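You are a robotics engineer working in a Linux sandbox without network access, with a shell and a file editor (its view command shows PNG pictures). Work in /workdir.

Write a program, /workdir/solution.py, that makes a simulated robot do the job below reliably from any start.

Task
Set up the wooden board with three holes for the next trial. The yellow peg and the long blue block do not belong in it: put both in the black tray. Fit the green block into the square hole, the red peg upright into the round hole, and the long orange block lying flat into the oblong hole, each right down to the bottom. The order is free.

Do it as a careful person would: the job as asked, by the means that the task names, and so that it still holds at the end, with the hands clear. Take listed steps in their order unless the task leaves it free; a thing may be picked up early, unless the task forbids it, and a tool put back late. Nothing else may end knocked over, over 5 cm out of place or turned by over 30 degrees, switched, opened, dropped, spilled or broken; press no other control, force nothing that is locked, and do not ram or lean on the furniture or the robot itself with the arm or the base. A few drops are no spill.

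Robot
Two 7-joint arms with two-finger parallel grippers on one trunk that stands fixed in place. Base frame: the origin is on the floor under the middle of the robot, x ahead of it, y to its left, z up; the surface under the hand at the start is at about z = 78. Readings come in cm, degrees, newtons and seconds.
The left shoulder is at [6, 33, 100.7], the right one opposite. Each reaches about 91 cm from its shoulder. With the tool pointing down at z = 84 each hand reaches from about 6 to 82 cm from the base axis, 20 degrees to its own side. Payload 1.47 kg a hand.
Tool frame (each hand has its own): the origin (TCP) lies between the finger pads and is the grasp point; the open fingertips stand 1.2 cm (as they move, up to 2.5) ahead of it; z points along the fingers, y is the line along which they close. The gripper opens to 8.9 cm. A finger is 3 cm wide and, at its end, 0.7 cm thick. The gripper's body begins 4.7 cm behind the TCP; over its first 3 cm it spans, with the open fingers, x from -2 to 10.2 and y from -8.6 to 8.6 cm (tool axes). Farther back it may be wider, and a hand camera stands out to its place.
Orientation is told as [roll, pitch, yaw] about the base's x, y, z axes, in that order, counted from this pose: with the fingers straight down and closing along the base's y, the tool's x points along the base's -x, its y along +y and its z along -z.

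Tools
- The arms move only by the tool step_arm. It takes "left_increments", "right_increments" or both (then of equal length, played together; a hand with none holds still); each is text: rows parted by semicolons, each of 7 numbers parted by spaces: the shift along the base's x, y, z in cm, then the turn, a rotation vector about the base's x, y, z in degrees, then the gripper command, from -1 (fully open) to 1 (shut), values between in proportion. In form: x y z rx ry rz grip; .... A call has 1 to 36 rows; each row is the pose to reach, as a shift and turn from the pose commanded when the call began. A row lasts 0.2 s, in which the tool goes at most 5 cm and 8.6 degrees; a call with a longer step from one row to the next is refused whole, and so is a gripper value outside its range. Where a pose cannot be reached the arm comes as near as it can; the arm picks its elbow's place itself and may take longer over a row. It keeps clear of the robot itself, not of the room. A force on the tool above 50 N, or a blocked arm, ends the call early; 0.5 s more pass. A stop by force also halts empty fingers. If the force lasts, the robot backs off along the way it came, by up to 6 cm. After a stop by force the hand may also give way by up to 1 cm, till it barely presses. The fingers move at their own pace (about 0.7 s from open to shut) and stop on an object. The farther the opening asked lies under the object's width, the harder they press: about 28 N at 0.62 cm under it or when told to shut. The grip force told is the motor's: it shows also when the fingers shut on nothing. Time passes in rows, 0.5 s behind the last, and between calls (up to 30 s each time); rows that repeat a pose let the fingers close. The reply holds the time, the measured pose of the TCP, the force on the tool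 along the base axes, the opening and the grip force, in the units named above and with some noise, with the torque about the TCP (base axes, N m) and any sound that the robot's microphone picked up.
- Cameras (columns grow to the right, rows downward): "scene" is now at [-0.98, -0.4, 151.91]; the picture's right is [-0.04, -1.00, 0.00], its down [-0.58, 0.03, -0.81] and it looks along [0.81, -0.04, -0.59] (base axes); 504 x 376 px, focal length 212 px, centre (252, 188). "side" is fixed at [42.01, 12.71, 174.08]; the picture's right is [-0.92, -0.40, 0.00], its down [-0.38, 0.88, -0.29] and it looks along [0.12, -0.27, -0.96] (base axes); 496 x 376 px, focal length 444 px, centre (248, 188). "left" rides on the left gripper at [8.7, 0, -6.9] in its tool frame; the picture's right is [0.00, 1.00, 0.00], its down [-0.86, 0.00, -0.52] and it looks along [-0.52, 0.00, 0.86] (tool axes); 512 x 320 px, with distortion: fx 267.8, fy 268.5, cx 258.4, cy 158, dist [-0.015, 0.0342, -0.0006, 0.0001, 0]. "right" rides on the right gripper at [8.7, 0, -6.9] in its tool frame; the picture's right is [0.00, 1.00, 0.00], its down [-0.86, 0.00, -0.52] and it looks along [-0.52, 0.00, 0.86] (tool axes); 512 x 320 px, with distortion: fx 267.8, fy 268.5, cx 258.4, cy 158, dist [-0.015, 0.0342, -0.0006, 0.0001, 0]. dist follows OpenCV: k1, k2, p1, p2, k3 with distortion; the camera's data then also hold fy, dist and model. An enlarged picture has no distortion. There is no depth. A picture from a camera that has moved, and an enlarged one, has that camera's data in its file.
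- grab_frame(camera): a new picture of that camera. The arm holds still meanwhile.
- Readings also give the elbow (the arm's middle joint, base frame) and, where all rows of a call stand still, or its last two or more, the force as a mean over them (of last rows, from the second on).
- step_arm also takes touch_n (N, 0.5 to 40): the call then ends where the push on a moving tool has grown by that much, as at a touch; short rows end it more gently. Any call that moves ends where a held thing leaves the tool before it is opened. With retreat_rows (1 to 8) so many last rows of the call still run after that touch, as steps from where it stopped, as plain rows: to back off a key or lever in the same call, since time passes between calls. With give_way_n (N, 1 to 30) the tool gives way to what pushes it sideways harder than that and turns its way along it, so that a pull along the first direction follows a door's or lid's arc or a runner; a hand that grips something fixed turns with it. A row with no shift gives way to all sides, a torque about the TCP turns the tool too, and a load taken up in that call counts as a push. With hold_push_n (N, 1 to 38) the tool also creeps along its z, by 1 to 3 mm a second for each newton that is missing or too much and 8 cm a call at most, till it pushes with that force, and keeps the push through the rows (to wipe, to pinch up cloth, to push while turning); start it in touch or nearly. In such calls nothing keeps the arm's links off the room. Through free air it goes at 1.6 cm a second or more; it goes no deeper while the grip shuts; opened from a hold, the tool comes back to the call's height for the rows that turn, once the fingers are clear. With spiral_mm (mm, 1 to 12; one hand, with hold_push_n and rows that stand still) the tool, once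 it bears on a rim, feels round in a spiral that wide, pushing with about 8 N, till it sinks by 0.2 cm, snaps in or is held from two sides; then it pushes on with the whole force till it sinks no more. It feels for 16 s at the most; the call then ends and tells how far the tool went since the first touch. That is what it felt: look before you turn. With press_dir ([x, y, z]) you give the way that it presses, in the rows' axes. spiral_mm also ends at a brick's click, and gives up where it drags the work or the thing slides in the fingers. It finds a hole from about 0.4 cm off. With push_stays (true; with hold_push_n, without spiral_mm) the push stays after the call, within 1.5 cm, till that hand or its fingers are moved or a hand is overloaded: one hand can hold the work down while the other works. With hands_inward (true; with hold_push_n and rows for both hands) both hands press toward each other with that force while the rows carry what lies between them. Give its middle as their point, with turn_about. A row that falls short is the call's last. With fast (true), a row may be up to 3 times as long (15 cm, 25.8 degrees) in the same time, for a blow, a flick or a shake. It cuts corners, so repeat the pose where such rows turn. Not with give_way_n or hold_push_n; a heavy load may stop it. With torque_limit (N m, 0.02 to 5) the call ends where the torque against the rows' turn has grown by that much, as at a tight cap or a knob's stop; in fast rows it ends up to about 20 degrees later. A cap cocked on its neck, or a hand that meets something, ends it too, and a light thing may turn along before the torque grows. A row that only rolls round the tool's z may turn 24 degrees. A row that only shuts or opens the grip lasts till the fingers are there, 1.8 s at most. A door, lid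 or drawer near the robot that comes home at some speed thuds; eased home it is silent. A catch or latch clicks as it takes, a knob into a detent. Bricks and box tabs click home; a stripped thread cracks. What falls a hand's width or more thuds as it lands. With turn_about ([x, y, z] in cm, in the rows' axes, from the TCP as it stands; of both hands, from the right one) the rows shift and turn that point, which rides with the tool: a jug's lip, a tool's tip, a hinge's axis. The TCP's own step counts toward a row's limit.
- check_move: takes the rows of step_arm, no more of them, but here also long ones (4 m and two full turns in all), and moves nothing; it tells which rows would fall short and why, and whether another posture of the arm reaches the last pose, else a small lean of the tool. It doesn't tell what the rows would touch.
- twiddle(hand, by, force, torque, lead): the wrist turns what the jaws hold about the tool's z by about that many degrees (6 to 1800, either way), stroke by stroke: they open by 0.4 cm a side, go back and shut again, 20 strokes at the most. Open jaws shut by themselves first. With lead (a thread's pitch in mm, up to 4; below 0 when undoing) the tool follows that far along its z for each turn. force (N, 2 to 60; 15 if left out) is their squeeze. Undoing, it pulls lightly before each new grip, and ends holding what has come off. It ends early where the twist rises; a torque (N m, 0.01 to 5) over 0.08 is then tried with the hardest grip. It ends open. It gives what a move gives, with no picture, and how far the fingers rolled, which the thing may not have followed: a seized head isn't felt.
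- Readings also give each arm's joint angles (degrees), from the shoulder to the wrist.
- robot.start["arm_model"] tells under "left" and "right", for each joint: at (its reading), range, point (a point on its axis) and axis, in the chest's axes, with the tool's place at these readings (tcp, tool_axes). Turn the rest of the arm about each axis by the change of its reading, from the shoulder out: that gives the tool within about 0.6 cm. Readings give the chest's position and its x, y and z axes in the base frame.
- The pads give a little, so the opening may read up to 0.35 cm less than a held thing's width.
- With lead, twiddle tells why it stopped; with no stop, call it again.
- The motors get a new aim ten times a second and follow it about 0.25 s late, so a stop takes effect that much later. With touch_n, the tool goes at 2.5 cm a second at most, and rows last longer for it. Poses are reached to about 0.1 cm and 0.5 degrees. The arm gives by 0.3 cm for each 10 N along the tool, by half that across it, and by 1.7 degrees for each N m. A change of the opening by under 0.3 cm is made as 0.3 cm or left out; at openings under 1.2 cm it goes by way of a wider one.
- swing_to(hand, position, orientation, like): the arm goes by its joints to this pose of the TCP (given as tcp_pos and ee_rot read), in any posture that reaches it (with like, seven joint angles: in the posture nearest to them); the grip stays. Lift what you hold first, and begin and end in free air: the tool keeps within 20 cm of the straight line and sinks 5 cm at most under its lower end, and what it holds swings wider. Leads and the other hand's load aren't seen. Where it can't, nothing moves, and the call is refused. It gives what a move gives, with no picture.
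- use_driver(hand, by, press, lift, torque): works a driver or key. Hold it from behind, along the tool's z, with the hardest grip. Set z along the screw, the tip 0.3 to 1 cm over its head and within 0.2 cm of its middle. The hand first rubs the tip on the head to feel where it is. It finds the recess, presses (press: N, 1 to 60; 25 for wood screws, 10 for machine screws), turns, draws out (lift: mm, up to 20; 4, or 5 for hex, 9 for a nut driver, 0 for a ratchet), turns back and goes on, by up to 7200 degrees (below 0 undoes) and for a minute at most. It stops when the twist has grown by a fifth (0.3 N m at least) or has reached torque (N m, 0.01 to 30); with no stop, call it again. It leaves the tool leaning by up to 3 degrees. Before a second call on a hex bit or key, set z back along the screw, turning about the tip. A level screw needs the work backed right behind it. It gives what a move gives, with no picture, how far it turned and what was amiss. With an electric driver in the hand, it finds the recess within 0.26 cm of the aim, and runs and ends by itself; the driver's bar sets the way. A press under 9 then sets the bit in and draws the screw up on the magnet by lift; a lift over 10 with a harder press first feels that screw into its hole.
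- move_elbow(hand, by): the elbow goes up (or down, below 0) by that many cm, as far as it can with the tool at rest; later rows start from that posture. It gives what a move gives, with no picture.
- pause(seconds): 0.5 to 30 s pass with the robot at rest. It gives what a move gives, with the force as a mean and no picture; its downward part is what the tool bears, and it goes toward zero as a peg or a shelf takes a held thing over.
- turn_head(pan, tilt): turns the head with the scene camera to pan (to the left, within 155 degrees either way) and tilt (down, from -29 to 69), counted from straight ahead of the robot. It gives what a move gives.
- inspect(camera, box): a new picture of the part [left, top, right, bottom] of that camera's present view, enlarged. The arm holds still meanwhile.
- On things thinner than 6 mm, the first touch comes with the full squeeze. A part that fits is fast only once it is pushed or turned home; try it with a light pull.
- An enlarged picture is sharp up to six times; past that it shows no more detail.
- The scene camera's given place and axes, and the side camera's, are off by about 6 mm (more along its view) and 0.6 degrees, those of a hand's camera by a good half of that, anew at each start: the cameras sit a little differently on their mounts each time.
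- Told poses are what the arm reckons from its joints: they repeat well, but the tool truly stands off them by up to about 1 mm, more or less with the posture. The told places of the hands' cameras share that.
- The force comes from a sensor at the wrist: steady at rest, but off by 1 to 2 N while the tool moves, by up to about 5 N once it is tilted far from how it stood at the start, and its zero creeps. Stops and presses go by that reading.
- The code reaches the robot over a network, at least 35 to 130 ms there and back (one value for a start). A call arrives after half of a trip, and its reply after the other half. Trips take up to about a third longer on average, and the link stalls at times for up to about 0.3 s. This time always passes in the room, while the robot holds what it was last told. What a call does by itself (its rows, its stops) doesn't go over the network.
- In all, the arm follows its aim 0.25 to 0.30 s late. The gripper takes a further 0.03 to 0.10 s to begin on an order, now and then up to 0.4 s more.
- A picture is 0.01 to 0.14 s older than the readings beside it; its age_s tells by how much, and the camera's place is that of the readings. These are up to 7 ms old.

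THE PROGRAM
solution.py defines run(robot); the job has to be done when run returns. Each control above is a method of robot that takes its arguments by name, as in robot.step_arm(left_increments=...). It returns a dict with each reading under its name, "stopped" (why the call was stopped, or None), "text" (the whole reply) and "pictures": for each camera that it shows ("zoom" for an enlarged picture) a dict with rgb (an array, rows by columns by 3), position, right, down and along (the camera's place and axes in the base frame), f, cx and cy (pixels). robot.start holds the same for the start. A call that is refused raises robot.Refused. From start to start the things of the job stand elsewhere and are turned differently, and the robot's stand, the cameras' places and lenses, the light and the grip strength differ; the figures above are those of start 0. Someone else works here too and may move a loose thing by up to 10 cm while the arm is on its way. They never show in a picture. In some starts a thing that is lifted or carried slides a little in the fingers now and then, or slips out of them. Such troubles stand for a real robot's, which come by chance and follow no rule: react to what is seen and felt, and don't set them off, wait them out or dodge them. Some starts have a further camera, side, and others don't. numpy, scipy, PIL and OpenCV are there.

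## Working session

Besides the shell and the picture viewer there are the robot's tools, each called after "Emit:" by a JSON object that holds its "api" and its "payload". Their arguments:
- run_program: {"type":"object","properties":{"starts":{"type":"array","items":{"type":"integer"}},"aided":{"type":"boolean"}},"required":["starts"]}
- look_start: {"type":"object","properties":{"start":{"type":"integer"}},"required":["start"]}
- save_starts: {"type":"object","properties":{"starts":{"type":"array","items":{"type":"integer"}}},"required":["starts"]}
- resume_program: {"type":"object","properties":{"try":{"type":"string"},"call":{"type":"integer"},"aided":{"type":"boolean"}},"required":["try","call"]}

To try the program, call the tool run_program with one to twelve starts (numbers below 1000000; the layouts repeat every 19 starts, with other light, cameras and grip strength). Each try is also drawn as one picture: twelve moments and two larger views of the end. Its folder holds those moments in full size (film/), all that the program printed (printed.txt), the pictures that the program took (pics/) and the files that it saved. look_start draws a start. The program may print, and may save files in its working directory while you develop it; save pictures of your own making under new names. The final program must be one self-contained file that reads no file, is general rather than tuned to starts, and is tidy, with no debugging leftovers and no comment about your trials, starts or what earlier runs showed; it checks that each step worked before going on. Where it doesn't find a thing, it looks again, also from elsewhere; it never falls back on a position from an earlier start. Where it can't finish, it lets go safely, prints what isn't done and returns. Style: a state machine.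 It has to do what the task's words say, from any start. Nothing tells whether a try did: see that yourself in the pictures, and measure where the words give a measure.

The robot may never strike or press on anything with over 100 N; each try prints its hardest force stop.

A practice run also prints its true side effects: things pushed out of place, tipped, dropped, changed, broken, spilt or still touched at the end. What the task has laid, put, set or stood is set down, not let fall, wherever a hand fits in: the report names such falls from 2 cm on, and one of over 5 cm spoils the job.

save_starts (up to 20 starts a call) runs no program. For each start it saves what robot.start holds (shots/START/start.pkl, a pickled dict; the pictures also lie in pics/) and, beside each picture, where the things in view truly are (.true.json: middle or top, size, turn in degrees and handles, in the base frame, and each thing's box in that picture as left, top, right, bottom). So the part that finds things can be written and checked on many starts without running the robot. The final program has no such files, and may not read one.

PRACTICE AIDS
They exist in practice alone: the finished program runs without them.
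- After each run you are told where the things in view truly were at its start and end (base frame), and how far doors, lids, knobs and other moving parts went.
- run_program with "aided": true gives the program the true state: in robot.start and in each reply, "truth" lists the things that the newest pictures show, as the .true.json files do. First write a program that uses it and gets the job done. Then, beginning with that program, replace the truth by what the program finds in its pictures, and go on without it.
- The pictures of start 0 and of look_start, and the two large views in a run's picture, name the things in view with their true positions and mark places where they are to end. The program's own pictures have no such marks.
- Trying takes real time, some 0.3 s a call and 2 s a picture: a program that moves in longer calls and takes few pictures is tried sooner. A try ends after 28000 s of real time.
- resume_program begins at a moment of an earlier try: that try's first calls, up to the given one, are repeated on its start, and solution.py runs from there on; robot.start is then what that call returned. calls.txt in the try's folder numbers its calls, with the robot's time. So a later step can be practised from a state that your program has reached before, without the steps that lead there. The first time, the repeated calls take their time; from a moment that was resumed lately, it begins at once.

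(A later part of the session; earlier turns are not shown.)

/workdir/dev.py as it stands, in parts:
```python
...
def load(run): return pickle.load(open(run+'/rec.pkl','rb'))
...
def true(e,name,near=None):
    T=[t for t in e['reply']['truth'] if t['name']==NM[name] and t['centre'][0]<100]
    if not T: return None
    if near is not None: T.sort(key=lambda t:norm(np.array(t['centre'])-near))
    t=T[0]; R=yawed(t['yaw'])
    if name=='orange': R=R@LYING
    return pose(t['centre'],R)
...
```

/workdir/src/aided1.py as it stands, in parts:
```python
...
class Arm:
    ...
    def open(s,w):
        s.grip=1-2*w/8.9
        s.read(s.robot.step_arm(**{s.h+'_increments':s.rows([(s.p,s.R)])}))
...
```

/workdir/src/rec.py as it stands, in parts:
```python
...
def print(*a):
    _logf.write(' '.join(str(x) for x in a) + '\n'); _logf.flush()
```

```bash
cd /workdir && cat src/aided1.py src/rec.py dev.py
```

```text
import numpy as np
from scipy.spatial.transform import Rotation as Rot
TABLE=78.0
SHOULDER={'left':np.array([6,33,100.7]),'right':np.array([6,-33,100.7])}
SIDE={'left':1,'right':-1}
TOOL0=np.diag([-1.,1,-1])
def wrap(a): return (a+180)%360-180
def rotv(v): return Rot.from_rotvec(v,degrees=True).as_matrix()
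def vec(R): return Rot.from_matrix(R).as_rotvec(degrees=True)
def rotz(a): return rotv([0,0,a])
def down(phi): return rotz(phi+180)@TOOL0
def heading(a): return np.array([np.cos(np.radians(a)),np.sin(np.radians(a)),0])
def azimuth(h,p): d=p-SHOULDER[h]; return np.degrees(np.arctan2(d[1],d[0]))
def lean(a,t): return rotv(np.cross(heading(a),[0,0,1])*t)
def split(R):
    z=R[:,2]; ax=np.cross([0,0,-1],z); n=np.linalg.norm(ax)
    l=ax/max(n,1e-9)*np.degrees(np.arctan2(n,-z[2])); x=(rotv(l).T@R)[:,0]
    return l,np.degrees(np.arctan2(x[1],x[0]))
def stretch(h,p,R):
    z=R[:,2]; d=p-24.7*z-SHOULDER[h]; s=d-z*(d@z)
    return np.linalg.norm(d-7.6*s/np.linalg.norm(s))
def tip(w): return np.interp(w,[0,1.8,3.1,4,4.9,6.7,8.9],[2.42,2.51,2.49,2.41,2.32,1.95,1.2])
class Arm:
    def __init__(s,robot,h): s.robot=robot; s.h=h; s.grip=-1; s.read(robot.start)
    def read(s,r):
        s.r=r; h=s.h; s.p=np.array(r[h+'_tcp_pos']); s.R=Rot.from_euler('xyz',r[h+'_ee_rot'],degrees=True).as_matrix()@TOOL0
        s.w=r[h+'_grip_width']; s.q=r[h+'_joint angles']; return r
    def rows(s,ps): return ';'.join(' '.join(f'{v:.3f}' for v in [*(p-s.p),*vec(R@s.R.T),s.grip]) for p,R in ps)
    def path(s,p,R,step=4,turn=7.5):
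        l0,f0=split(s.R); l1,f1=split(R); a0,a1=azimuth(s.h,s.p),azimuth(s.h,p)
        f0=a0+wrap(f0-a0); f1=a1+wrap(f1-a1)
        n=max(1,int(np.ceil(1.25*max(np.linalg.norm(p-s.p)/step,(abs(f1-f0)+np.linalg.norm(l1-l0))/turn))))
        u=np.arange(1,n+1)/n; u=.5*u+.5*u*u*(3-2*u)
        return [(s.p+(p-s.p)*t,rotv(l0+(l1-l0)*t)@down(f0+(f1-f0)*t)) for t in u]
    def go(s,p,R=None,step=4,**k):
        R=s.R if R is None else R
        ps=s.path(np.array(p,float),R,step)
        for i in range(0,len(ps),30):
            rows=s.rows(ps[i:i+30])
            r=s.read(s.robot.step_arm(**{s.h+'_increments':rows},**k))
            if r['stopped']: break
        e=np.linalg.norm(s.p-p); a=np.linalg.norm(vec(R@s.R.T))
        if (r['stopped'] or e>.2 or a>1) and not k: print('   !',s.h,np.round(p,1),f'err {e:.2f} {a:.1f}',s.q,str(r['stopped'])[:60])
        return r
    def open(s,w):
        s.grip=1-2*w/8.9
        s.read(s.robot.step_arm(**{s.h+'_increments':s.rows([(s.p,s.R)])}))
    def swing(s,p,R):
        a=azimuth(s.h,p); f=wrap(split(R)[1]-a); k=SIDE[s.h]
        like=[-k*a,15,0,110,0,80,k*f]
        try: s.read(s.robot.swing_to(hand=s.h,position=[float(x) for x in p],orientation=[float(x) for x in Rot.from_matrix(R@TOOL0).as_euler('xyz',degrees=True)],like=[float(x) for x in like]))
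        except s.robot.Refused as e: print('   swing refused',e); s.go(p,R)
    def park(s):
        p=np.array([38,SIDE[s.h]*60.,108])
        if np.linalg.norm(p-s.p)>3:
            if s.p[2]<97: s.go([*s.p[:2]+(SHOULDER[s.h]-s.p)[:2]*.12,98])
            s.swing(p,down(azimuth(s.h,p)))
    def look_pose(s,target,phi,at,tilt=0):
        for t in range(0,60,4):
            R=lean(azimuth(s.h,target),t)@lean(phi,tilt)@down(phi); p=target-R@np.array(at)
            if stretch(s.h,p,R)<62: break
        return p,R
    def snap(s,tag,zoom=1,at=(256,160)):
        s.robot.tag=tag; w,h=256/zoom,160/zoom
        return s.robot.inspect(camera=s.h,box=[int(at[0]-w),int(at[1]-h),int(at[0]+w),int(at[1]+h)])
def run(robot):
    robot=Recorder(robot)
    try: job(robot)
    finally: robot.save()
def job(robot):
    arms={h:Arm(robot,h) for h in SIDE}
    world={}
    def update():
        T=robot.truth or []
        if isinstance(T,dict): T=T['things']
        for t in T:
            n=t['name']
            if 'centre' not in t or 'yaw' not in t: continue
            c=np.array(t['centre'])
            if n=='round peg':
                pegs=[np.array(u['centre']) for u in T if u['name']=='round peg']
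                if 'yellow' not in world and c[2]>81.5: n='yellow'
                elif 'red' not in world and c[2]<81.5: n='red'
                else:
                    o=[k for k in('yellow','red') if k!=world.get('cur')][-1]
                    n=o if o in world and np.linalg.norm(world[o][0]-c)<1 else ('red' if o=='yellow' else 'yellow')
                    if world.get('cur') not in('yellow','red'): n=min([k for k in('yellow','red') if k in world],key=lambda k:np.linalg.norm(world[k][0]-c))
            n={'long blue block':'blue','green block':'green','long orange block':'orange','fitting board':'board','sorting tray':'tray'}.get(n,n)
            if n in world and n in('yellow','red','blue','green','orange','board','tray') and np.linalg.norm(world[n][0]-c)>.3: print('   moved',n,world[n][0],c,t['yaw'],t['tilt'])
            world[n]=(c,t['yaw'])
    update()
    for a in arms.values(): a.park()
    def survey():
        for pan in(-28,0,28):
            robot.turn_head(pan=pan,tilt=48); robot.tag='head'; f=robot.start['pictures']['scene']['f']; z=620/f
            robot.inspect(camera='scene',box=[int(252-252/z),int(188-188/z),int(252+252/z),int(188+188/z)]); update()
    survey()
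    done=set(); HOLE={'green':-6.8,'red':-1.5,'orange':5.3}
    for name in['yellow','blue','orange','green','red']:
        world['cur']=name
        dest='board' if name in HOLE else 'tray'
        h=min(SIDE,key=lambda h:max(np.linalg.norm((world[k][0]-SHOULDER[h])[:2]) for k in(name,dest)))
        a=arms[h]; arms['left' if h=='right' else 'right'].park()
        print(name,h,robot.last['clock'])
        if h not in done:
            done.add(h); b=world['board'][0]+[0,0,1.3]
            for i,(d,t) in enumerate([(-90,0),(0,-12),(0,25),(90,0)]):
                p,R=a.look_pose(b,azimuth(h,b)+d,(-2.5,0,17),t)
                (a.swing if i==0 else a.go)(p,R); a.snap('calib',1.2,(256,140)); update(); print('  ',a.q)
        if dest=='tray':
            c=world['tray'][0]; a.go(*a.look_pose(c,azimuth(h,c),(0,0,20))); a.snap('tray'); update()
        c=world[name][0]; top=3 if name in('yellow','blue','red') else 1.5
        p,R=a.look_pose(c,azimuth(h,c),(1,0,18)); (a.swing if np.linalg.norm(a.p-p)>45 else a.go)(p,R); a.snap('find '+name,1.2,(256,134)); update()
        for attempt in range(3):
            c,yaw=world[name]; az=azimuth(h,c)
            opts=[az] if name in('yellow','red') else [yaw+90*k for k in range(4) if name!='orange' or k%2]
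            if name in('yellow','blue'): opts=[world['board'][1]+90,world['board'][1]-90]
            phi=min(opts,key=lambda f:abs(wrap(f-az)))
            depth=2.6 if top==3 else 1.5
            for t in range(0,60,3):
                R=lean(phi,t)@down(phi); p=c+[0,0,top-depth+1.5*np.sin(np.radians(t))*.7]-R[:,2]*2.49
                pre=p-R[:,2]*8
                if max(stretch(h,p,R),stretch(h,pre,R),stretch(h,p+[0,0,6],R))<63.3: break
            a.go(pre,R); a.snap('pre '+name,1.8,(256,134)); update()
            if np.linalg.norm(world[name][0]-c)<.2: break
        print('   tilt',t,a.q)
        a.open(4.4); a.go(p-R[:,2]*4,R); a.go(p,R,touch_n=5)
        a.open(0); print('   w',a.w,a.r[h+'_grasp_force'],a.r[h+'_wrist_force'])
        Tp=a.R.T@(c-a.p); TR=a.R.T@rotz(yaw)
        a.go(a.p+[0,0,86-(c[2]-top)],step=2); a.snap('held '+name,1.6,(256,190)); update()
        def goal():
            d,dy=world[dest]
            if dest=='tray': g=d+rotz(dy)@[3.4 if name=='yellow' else -3.4,0,0]; g[2]=78.4+top
            else: g=d+rotz(dy)@[0,HOLE[name],0]; g[2]=78.8+top
            Rs=[rotz(dy+k)@TR.T for k in range(0,360,180 if name=='orange' else 90 if name in('green','blue') else 15)]
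            R=min(Rs,key=lambda R:abs(wrap(split(R)[1]-azimuth(h,g))))
            for t in range(0,30,2):
                R2=lean(azimuth(h,g),t)@R
                if dest!='tray' or stretch(h,g-R2@Tp+[0,0,5],R2)<64: break
            return g-R2@Tp,R2
        p,R=goal(); a.go(p+[0,0,7],R,step=3); a.snap('over '+name,1); update()
        p,R=goal(); a.go(p+[0,0,2.8],R); a.snap('hover '+name,1.2,(256,140)); update()
        print('   w',a.w,a.q)
        if a.w<2: print('LOST'); a.open(8.9); a.go(a.p+[0,0,8]); survey(); continue
        a.go(p-[0,0,.5],R,touch_n=4); print('   end',np.round(a.p-p,2),a.r[h+'_wrist_force'])
        a.open(4.4); a.go(a.p-a.R[:,2]*9); a.open(8.9); a.snap('check '+name,1.2,(256,134)); update()
    for a in arms.values(): a.park()
    survey()


# ---- development recorder (not part of the final program) ----
import pickle as _pk
class Recorder:
    def __init__(s, robot):
        s.r = robot; s.start = robot.start; s.Refused = robot.Refused; s.log = []; s.tag = ''; s.last = robot.start
        s.truth = robot.start.get('truth')
    def __getattr__(s, name):
        f = getattr(s.r, name)
        def g(**k):
            r = f(**k)
            if r.get('truth'): s.truth = r['truth']
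            if 'left_tcp_pos' in r: s.last = r
            if name in ('inspect', 'grab_frame'):
                s.log.append(dict(tag=s.tag, args=k, reply={a: b for a, b in r.items() if a != 'text'}, state={a: b for a, b in s.last.items() if a not in ('text', 'pictures', 'arm_model')}))
            return r
        return g
    def save(s):
        _pk.dump(s.log, open('rec.pkl', 'wb'))

_logf = open('log.txt', 'w')
def print(*a):
    _logf.write(' '.join(str(x) for x in a) + '\n'); _logf.flush()
import sys,pickle,glob,time,json
import numpy as np
exec(''.join(open(f'/workdir/src/{n}.py').read() for n in ['a_base','b_shape','c_view','d_find']))
np.set_printoptions(precision=2,suppress=True,linewidth=220)
TOOL0=np.diag([-1.,1,-1])
def load(run): return pickle.load(open(run+'/rec.pkl','rb'))
def mkview(e,mount=np.zeros(6)):
    h=e['args']['camera']; pic=list(e['reply']['pictures'].values())[0]
    if h=='scene': return View(pic)
    st=e['state']; T=pose(st[h+'_tcp_pos'],Rotation.from_euler('xyz',st[h+'_ee_rot'],degrees=True).as_matrix()@TOOL0)
    return View(pic,T,st[h+'_grip_width'],mount)
NM={'blue':'long blue block','green':'green block','orange':'long orange block','board':'fitting board','tray':'sorting tray','red':'round peg','yellow':'round peg'}
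def true(e,name,near=None):
    T=[t for t in e['reply']['truth'] if t['name']==NM[name] and t['centre'][0]<100]
    if not T: return None
    if near is not None: T.sort(key=lambda t:norm(np.array(t['centre'])-near))
    t=T[0]; R=yawed(t['yaw'])
    if name=='orange': R=R@LYING
    return pose(t['centre'],R)
def draw(e,view,items):
    im=np.ascontiguousarray(list(e['reply']['pictures'].values())[0]['rgb'][...,::-1])
    for shape,fr in items:
        px,n,l,o=edges_in_view(shape.edges,fr,view)
        for p in px[l>0]: cv2.circle(im,tuple(int(x) for x in np.rint(p*8)),8,(255,255,255),-1,cv2.LINE_AA,3)
    return im
def sheet(ims,cols,out='/workdir/m.png',scale=1):
    h=max(i.shape[0] for i in ims); w=max(i.shape[1] for i in ims)
    ims=[cv2.copyMakeBorder(i,0,h-i.shape[0],0,w-i.shape[1],0) for i in ims]
    while len(ims)%cols: ims.append(np.zeros_like(ims[0]))
    cv2.imwrite(out,cv2.resize(np.vstack([np.hstack(ims[i:i+cols]) for i in range(0,len(ims),cols)]),None,fx=scale,fy=scale,interpolation=cv2.INTER_AREA))
```

```bash
cd /workdir && cat t2.py t4.py t6.py recm.py mont.py; ls runs shots | head -60; cat shots/0/pics/*scene*.true.json | head -c 5000
```

```text
from dev import *
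M={}
for run in sorted(glob.glob('runs/00[34]*')):
    L=load(run)
    for h in('left','right'):
        es=[e for e in L if e['tag']=='calib' and e['args']['camera']==h]
        vs=[mkview(e) for e in es]; B=true(es[0],'board'); t0=time.time(); bs=[]; sc=[]
        for v in vs:
            g=grid(steps(2,.25),steps(2,.25),[0],[0],[0],steps(6,1.5))
            s,f=best_of(SHAPES['board'],nudged(B,g),[v],.2)[0]
            f=refine(SHAPES['board'],f,[v],(1,1,.4,0,0,3)); bs.append(f); sc.append(s)
        m,b,err=calibrate(vs,bs,78.0); M[run,h]=m
        print(run[5:],h[0],np.array(sc),'mount',m,'board',place_of(b)-place_of(B),round(wrap(bearing(b[:3,0])-180),2),round(err,3),round(time.time()-t0,1))
pickle.dump(M,open('mounts.pkl','wb'))
from dev import *
M=pickle.load(open('mounts.pkl','rb'))
ims=[]
for run in sorted(glob.glob('runs/00[34]*')):
    L=load(run); print(run)
    for e in L:
        t=e['tag'].split(); h=e['args']['camera']
        if t[0] not in('pre','held','over'): continue
        v=mkview(e,M[run,h]); name=t[1]; sh=SHAPES[name]
        if name not in HOLES: continue
        if t[0]=='pre':
            T=true(e,name,place_of(v.tool)+v.tool[:3,2]*10)
            f=refine(sh,T,[v],(0.5,.5,0,0,0,0 if sh.is_round else 5))
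            exp=inverse(shifted(v.tool,v.tool[:3,2]*8))@f; out=[]
        elif v.opening>2:
            f0=refine(sh,v.tool@exp,[v],(0.01, 0.1, 0.01, 0.3, 0.1, 0.7),axes_of(v.tool),True)
            f1=refine(sh,v.tool@exp,[v],(0.5, 0.1, 0.5, 0.3, 5, 0.7),axes_of(v.tool),True); g1=inverse(v.tool)@f1
            s,g=find_held(sh,v,exp); f=v.tool@g
            out.append(f'{name[0]} tight {agreement(sh,f0,[v],True):.2f} free {agreement(sh,f1,[v],True):.2f} {(place_of(g1)-place_of(exp))[::2]} {turn_vector(axes_of(g1)@axes_of(exp).T)[1]:4.1f} => {s:.2f} {(place_of(g)-place_of(exp))[::2]} {turn_vector(axes_of(g)@axes_of(exp).T)[1]:4.1f}')
            if t[0]=='over': print('  ',' | '.join(out))
from dev import *
M=pickle.load(open('mounts.pkl','rb'))
ims=[]
for run in sorted(glob.glob(sys.argv[1])):
    L=load(run); print(run)
    es=L[:3]; vs=[mkview(e) for e in es]; known={}
    for name in['board','tray','yellow','blue','orange','green','red']:
        t0=time.time()
        r=sorted([(s,f,k) for k,v in enumerate(vs) for s,f in search(SHAPES[name],[v],known,78.,count=2)],key=lambda x:-x[0])
        s,f,k=r[0]; known[name]=f
        T=[true(e,name,place_of(f)) for e in es]; T=[t for t in T if t is not None]
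        T=min(T,key=lambda t:norm(place_of(t)-place_of(f))) if T else pose([0,0,0])
        r2=[x for x in r if norm(place_of(x[1])-place_of(f))>3 or (name=='board' and x[1][:3,0]@f[:3,0]<0)]
        print(f'  {name:7s} {s:.2f} {place_of(f)-place_of(T)} {wrap(bearing(f[:3,0])-bearing(T[:3,0])):4.0f} next',f'{r2[0][0]:.2f} {place_of(r2[0][1]).round()}' if r2 else '',f'{time.time()-t0:.1f}s')
    for e in L:
        if e['tag']=='tray' and true(e,'tray') is not None:
            v=mkview(e,M[run,e['args']['camera']]); T=true(e,'tray'); s,f=search(SHAPES['tray'],[v],{},78.,around(place_of(T),8))[0]
            print(f'  hand tray {s:.2f} {place_of(f)-place_of(T)} {wrap(bearing(f[:3,0])-bearing(T[:3,0])):4.0f}'); 
            if len(ims)<6 and run[-1] in '78': ims.append(draw(e,v,[(SHAPES['tray'],f)]))
    if run[-1] in '78': ims.append(draw(es[1],vs[1],[(SHAPES[n],f) for n,f in known.items()]))
sheet(ims[:6],3)
import pickle,cv2,numpy as np,sys
run,out,cols,scale=sys.argv[1],sys.argv[2],int(sys.argv[3]),float(sys.argv[4])
L=pickle.load(open(run+'/rec.pkl','rb'))
idx=eval(sys.argv[5]) if len(sys.argv)>5 else range(len(L))
ims=[]
for k in idx:
    e=L[k]; p=list(e['reply']['pictures'].values())[0]
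    i=cv2.resize(p['rgb'][...,::-1],None,fx=scale,fy=scale,interpolation=cv2.INTER_AREA)
    cv2.putText(i,f"{k} {e['tag']}",(3,12),0,0.45,(255,255,255),1); ims.append(i)
h=max(i.shape[0] for i in ims); w=max(i.shape[1] for i in ims)
ims=[cv2.copyMakeBorder(i,0,h-i.shape[0],0,w-i.shape[1],0) for i in ims]
while len(ims)%cols: ims.append(np.zeros_like(ims[0]))
cv2.imwrite(out,np.vstack([np.hstack(ims[i:i+cols]) for i in range(0,len(ims),cols)]))
import cv2,numpy as np,sys
out,cols,scale=sys.argv[1],int(sys.argv[2]),float(sys.argv[3])
ims=[]
for f in sys.argv[4:]:
    i=cv2.imread(f); i=cv2.resize(i,None,fx=scale,fy=scale,interpolation=cv2.INTER_AREA if scale<1 else cv2.INTER_CUBIC)
    cv2.putText(i,f.split('/')[-1][:-4],(3,12),0,0.4,(255,255,255),1); ims.append(i)
h=max(i.shape[0] for i in ims); w=max(i.shape[1] for i in ims)
ims=[cv2.copyMakeBorder(i,0,h-i.shape[0],0,w-i.shape[1],0) for i in ims]
while len(ims)%cols: ims.append(np.zeros_like(ims[0]))
cv2.imwrite(out,np.vstack([np.hstack(ims[i:i+cols]) for i in range(0,len(ims),cols)]))
runs:
002_start0
003_start0
004_start1
004_start10
004_start18
004_start3
004_start7
004_start8

shots:
0
1
10
11
12
13
14
15
16
17
18
2
3
4
5
6
7
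8
9
{"time_s": 0.0, "things": [{"name": "round peg", "centre": [53.4, 6.8, 81.8], "size": [3.0, 3.0, 6.0], "yaw": 180.0, "tilt": 0, "foot_top_z": [78.8, 84.8], "box": [221, 245, 230, 259]}, {"name": "tray", "top": [68.2, -5.1, 78.4], "size": [14.6, 9.6], "yaw": -172.0}, {"name": "long blue block", "centre": [53.4, -5.3, 81.8], "size": [3.0, 3.0, 6.0], "yaw": 180.0, "tilt": 0, "foot_top_z": [78.8, 84.8], "box": [252, 245, 261, 258]}, {"name": "green block", "centre": [76.7, -41.3, 79.5], "size": [3.0, 3.0, 3.0], "yaw": -46.0, "tilt": 0, "foot_top_z": [78.0, 81.0]}, {"name": "square hole", "top": [53.4, 6.8, 78.8], "size": [3.4, 3.4], "yaw": 180.0}, {"name": "round peg", "centre": [66.4, 11.6, 81.0], "size": [3.0, 3.0, 6.0], "yaw": 139.0, "tilt": 0, "foot_top_z": [78.0, 84.0], "box": [213, 223, 221, 238]}, {"name": "round hole", "top": [53.4, 1.5, 78.8], "size": [3.4, 3.4], "yaw": 180.0}, {"name": "long orange block", "centre": [58.1, -18.5, 79.5], "size": [3.0, 6.0, 3.0], "yaw": -21.0, "tilt": 0, "foot_top_z": [78.0, 81.0], "box": [279, 239, 295, 253]}, {"name": "oblong hole", "top": [53.4, -5.3, 78.8], "size": [3.4, 6.4], "yaw": 180.0}, {"name": "block scale tare button", "centre": [49.9, 36.5, 79.9], "handles": [[49.9, 36.5, 80.1]], "moves": "slides", "axis": [0.0, 0.0, -1.0], "now": -0.0, "shut_open": [0.0, 0.2]}, {"name": "fitting board", "centre": [53.4, 0.0, 79.3], "size": [6.4, 20.0, 2.6], "yaw": 180.0, "tilt": 0, "foot_top_z": [78.0, 80.6], "box": [217, 248, 269, 266]}, {"name": "long red block", "centre": [63.6, -30.4, 79.5], "size": [3.0, 6.0, 3.0], "yaw": 180.0, "tilt": 0, "foot_top_z": [78.0, 81.0], "box": [303, 232, 319, 240]}, {"name": "block scale", "centre": [58.5, 42.0, 78.9], "size": [17.0, 22.0, 1.8], "yaw": -90.0, "tilt": 0, "foot_top_z": [78.0, 79.8],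 "box": [109, 229, 162, 274]}, {"name": "long red block", "centre": [63.6, -40.4, 79.5], "size": [3.0, 6.0, 3.0], "yaw": -179.0, "tilt": 0, "foot_top_z": [78.0, 81.0], "box": [331, 230, 342, 239]}, {"name": "scale power button", "centre": [49.9, 47.5, 80.1], "handles": [[49.9, 47.5, 80.2]], "moves": "slides", "axis": [0.0, 0.0, -1.0], "now": -0.0, "shut_open": [0.0, 0.2]}, {"name": "sorting tray", "centre": [68.2, -5.1, 79.6], "size": [16.0, 11.0, 3.2], "yaw": -172.0, "tilt": 0, "foot_top_z": [78.0, 81.2], "box": [239, 213, 270, 245]}]}
```

View /workdir/start0/pics/000_side.png

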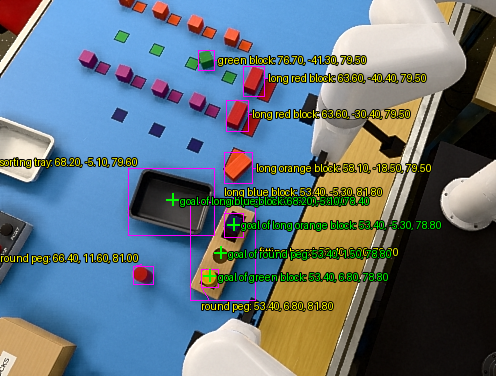

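View /workdir/start0/pics/000_scene.png

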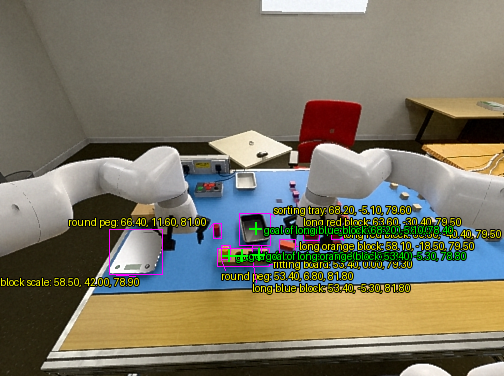

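```bash
cd /workdir && python recm.py runs/004_start7 m.png 5 0.7 "range(0,35)" 2>&1 | tail -1; python - <<'E'
import json,glob
for s in range(19):
    T={}
    for f in glob.glob(f'/workdir/shots/{s}/pics/*.true.json'):
        for t in json.load(open(f))['things']:
            if 'centre' in t and t['centre'][0]<100: T[(t['name'],tuple(t['centre']))]=t
    out=[]
    for (n,c),t in sorted(T.items()):
        k={'fitting board':'B','sorting tray':'T','green block':'G','long orange block':'O','round peg':'R'}.get(n)
        if k and not (k=='R' and c[2]>81.5): out.append(f"{k}({c[0]:.0f},{c[1]:.0f},{t['yaw']:.0f})")
    print(s,' '.join(out))
E
```

```text
0 B(53,0,180) G(77,-41,-46) O(58,-18,-21) R(66,12,139) T(68,-5,-172)
1 B(50,6,180) G(65,-37,42) O(56,-13,35) R(70,30,-108) T(68,18,20)
2 B(43,5,180) G(59,-36,89) O(45,-13,-64) R(57,28,15) T(65,5,-25)
3 B(55,10,180) G(68,-38,74) O(59,-7,-18) R(67,32,2) T(71,18,105)
4 B(50,-4,180) G(65,-41,-57) O(57,-22,-107) R(65,24,96) T(68,12,91)
5 B(50,5,180) G(78,-34,137) O(59,-18,-106) R(70,26,158) T(67,12,-10)
6 B(50,4,180) G(68,-41,-70) O(52,-20,158) R(76,20,-117) T(65,1,-7)
7 B(54,5,180) G(69,-27,-6) O(55,-23,164) R(73,17,-128) T(68,-5,-105)
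8 B(40,10,180) G(64,-26,-123) O(43,-8,103) R(68,32,57) T(62,4,95)
9 B(50,-4,-180) G(66,-41,-160) O(64,-21,148) R(73,18,57) T(66,4,-65)
10 B(55,-11,180) G(78,-48,26) O(58,-26,-136) R(72,16,25) T(75,-4,146)
11 B(43,5,180) G(64,-32,-23) O(54,-11,136) R(60,29,-58) T(61,18,160)
12 B(50,-9,180) G(65,-42,-119) O(52,-26,14) R(72,4,32)
13 B(50,-10,180) G(74,-50,-14) O(63,-23,-145) R(68,19,172) T(69,-4,121)
14 B(37,10,180) G(65,-27,98) O(45,-0,26) R(65,36,10) T(69,4,-37)
15 B(50,0,180) G(68,-43,116) O(56,-17,-82) R(71,27,-129) T(69,4,-16)
16 B(50,1,180) G(71,-44,117) O(58,-19,-63) R(72,17,60) T(69,-2,51)
17 B(50,2,-180) G(72,-39,-152) O(59,-9,92) R(62,23,171) T(68,2,154)
18 B(60,8,180) G(87,-29,107) O(68,-7,-32) R(81,31,108) T(74,12,-91)
```

View /workdir/m.png

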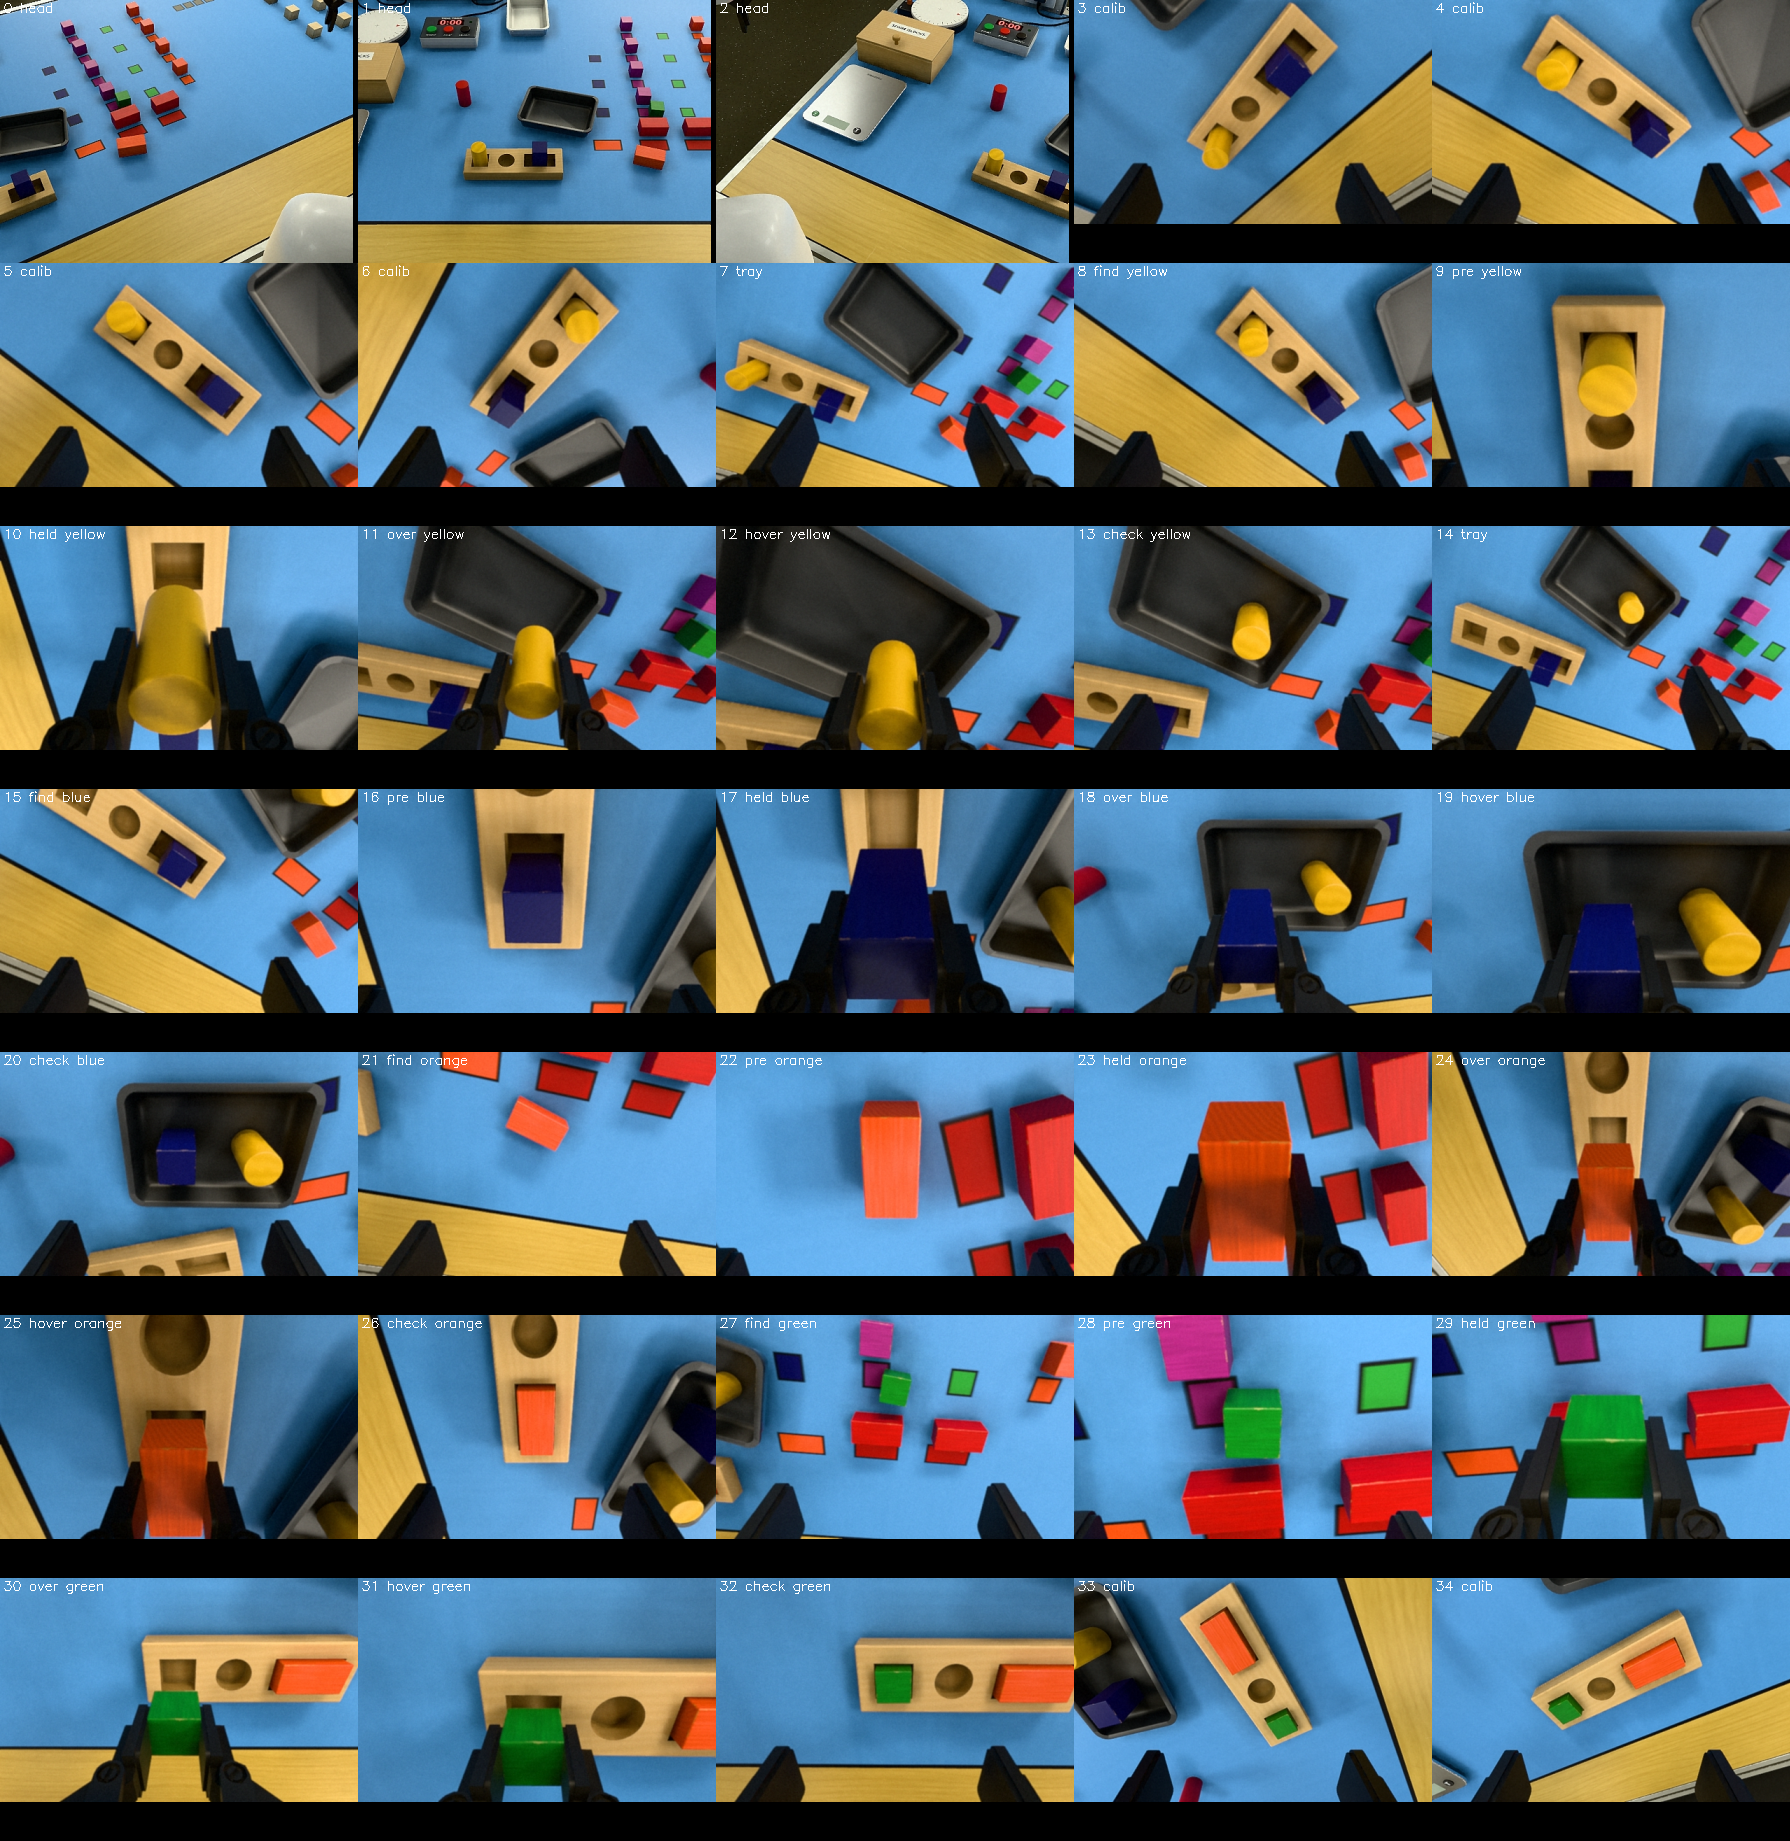

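```bash
cd /workdir && python - <<'E'
import pickle,numpy as np
for s in (0,3,8,14,18):
    d=pickle.load(open(f'shots/{s}/start.pkl','rb'))
    print(s,[ (k,d[k]) for k in d if 'chest' in k or 'head' in k], {k:(p['rgb'].shape,round(p['f']),round(p['cx']),round(p['cy'])) for k,p in d['pictures'].items()})
print(list(d.keys())); print(d['arm_model']['left'].keys() if isinstance(d['arm_model']['left'],dict) else d['arm_model']['left'])
print(str(d['arm_model']['left'])[:900])
E
ls runs/004_start7; head -30 runs/004_start7/calls.txt | cut -c1-200
```

```text
0 [('chest position', [-0.01, 0.03, 100.7]), ('chest axes', [[1.0, -0.0004, 0.0], [0.0004, 1.0, 0.0], [0.0, 0.0, 1.0]]), ('head pan, tilt', [-2.5, 35.8])] {'scene': ((376, 504, 3), 212, 252, 188), 'right': ((320, 512, 3), 268, 258, 158), 'left': ((320, 512, 3), 268, 258, 158), 'side': ((376, 496, 3), 444, 248, 188)}
3 [('chest position', [-0.01, -0.0, 100.7]), ('chest axes', [[1.0, -0.0004, 0.0], [0.0004, 1.0, 0.0], [0.0, 0.0, 1.0]]), ('head pan, tilt', [-6.7, 48.5])] {'scene': ((376, 504, 3), 220, 252, 188), 'right': ((320, 512, 3), 268, 258, 158), 'left': ((320, 512, 3), 268, 258, 158), 'side': ((376, 496, 3), 388, 248, 188)}
8 [('chest position', [-0.02, 0.0, 100.69]), ('chest axes', [[1.0, -0.0004, 0.0], [0.0004, 1.0, 0.0], [0.0, 0.0, 1.0]]), ('head pan, tilt', [3.5, 55.0])] {'scene': ((376, 504, 3), 245, 252, 188), 'right': ((320, 512, 3), 268, 258, 158), 'left': ((320, 512, 3), 268, 258, 158), 'side': ((376, 496, 3), 388, 248, 188)}
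14 [('chest position', [0.01, 0.0, 100.7]), ('chest axes', [[1.0, -0.0004, 0.0], [0.0004, 1.0, 0.0], [0.0, 0.0, 1.0]]), ('head pan, tilt', [2.5, 54.9])] {'scene': ((376, 504, 3), 248, 252, 188), 'right': ((320, 512, 3), 268, 258, 158), 'left': ((320, 512, 3), 268, 258, 158), 'side': ((376, 496, 3), 420, 248, 188)}
18 [('chest position', [0.0, 0.0, 100.71]), ('chest axes', [[1.0, -0.0004, 0.0], [0.0004, 1.0, 0.0], [0.0, 0.0, 1.0]]), ('head pan, tilt', [-13.0, 48.8])] {'scene': ((376, 504, 3), 192, 252, 188), 'right': ((320, 512, 3), 268, 258, 158), 'left': ((320, 512, 3), 268, 258, 158), 'side': ((376, 496, 3), 378, 248, 188)}
['stopped', 'text', 'clock', 'left_tcp_pos', 'left_ee_rot', 'left_wrist_force', 'left_moment', 'left_grip_width', 'left_grasp_force', 'left_joint angles', 'left_elbow', 'right_tcp_pos', 'right_ee_rot', 'right_wrist_force', 'right_moment', 'right_grip_width', 'right_grasp_force', 'right_joint angles', 'right_elbow', 'chest position', 'chest axes', 'head pan, tilt', 'pictures', 'arm_model']
dict_keys(['at', 'range', 'point', 'axis', 'slides', 'tcp', 'tool_axes'])
{'at': [116.51, -50.5, -82.27, 94.14, -49.97, 93.27, -145.37], 'range': [[-175.0, 175.0], [-116.0, 118.0], [-175.0, 175.0], [-3.0, 181.0], [-175.0, 175.0], [-95.0, 178.0], [-175.0, 175.0]], 'point': [[6.0, 33.0, 0.0], [6.0, 33.0, 0.0], [16.09, 53.23, 18.64], [20.55, 50.51, 19.18], [51.82, 36.13, 26.13], [51.82, 36.13, 26.13], [58.08, 31.8, 16.43]], 'axis': [[0.0, 0.0, -1.0], [0.8949, -0.4463, 0.0], [-0.3444, -0.6905, -0.636], [0.4017, 0.5039, -0.7647], [-0.8215, 0.5673, -0.0576], [0.5683, 0.8228, -0.0004], [-0.0003, 0.0007, 1.0]], 'slides': [False, False, False, False, False, False, False], 'tcp': [58.08, 31.79, 1.45], 'tool_axes': [[-1.0, 0.0, -0.0003], [0.0, 1.0, -0.0007], [0.0003, -0.0007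, -1.0]]}
calls.txt
film
film.png
log.txt
pics
printed.txt
rec.pkl
solution.py
1 3.7 s swing_to
2 7.2 s swing_to
3 8.5 s turn_head
4 8.6 s inspect
5 10.0 s turn_head
6 10.0 s inspect
7 11.4 s turn_head
8 11.4 s inspect
9 14.7 s swing_to
10 14.8 s inspect
11 19.4 s step_arm
12 19.4 s inspect
13 21.0 s step_arm
14 21.0 s inspect
15 25.6 s step_arm
16 25.7 s inspect
17 30.1 s step_arm
18 30.1 s inspect
19 32.2 s step_arm
20 32.3 s inspect
21 34.5 s step_arm
22 34.5 s inspect
23 35.7 s step_arm
24 36.7 s step_arm
25 38.9 s step_arm
26 40.1 s step_arm
27 41.6 s step_arm
28 41.7 s inspect
29 44.9 s step_arm
30 45.0 s inspect
```

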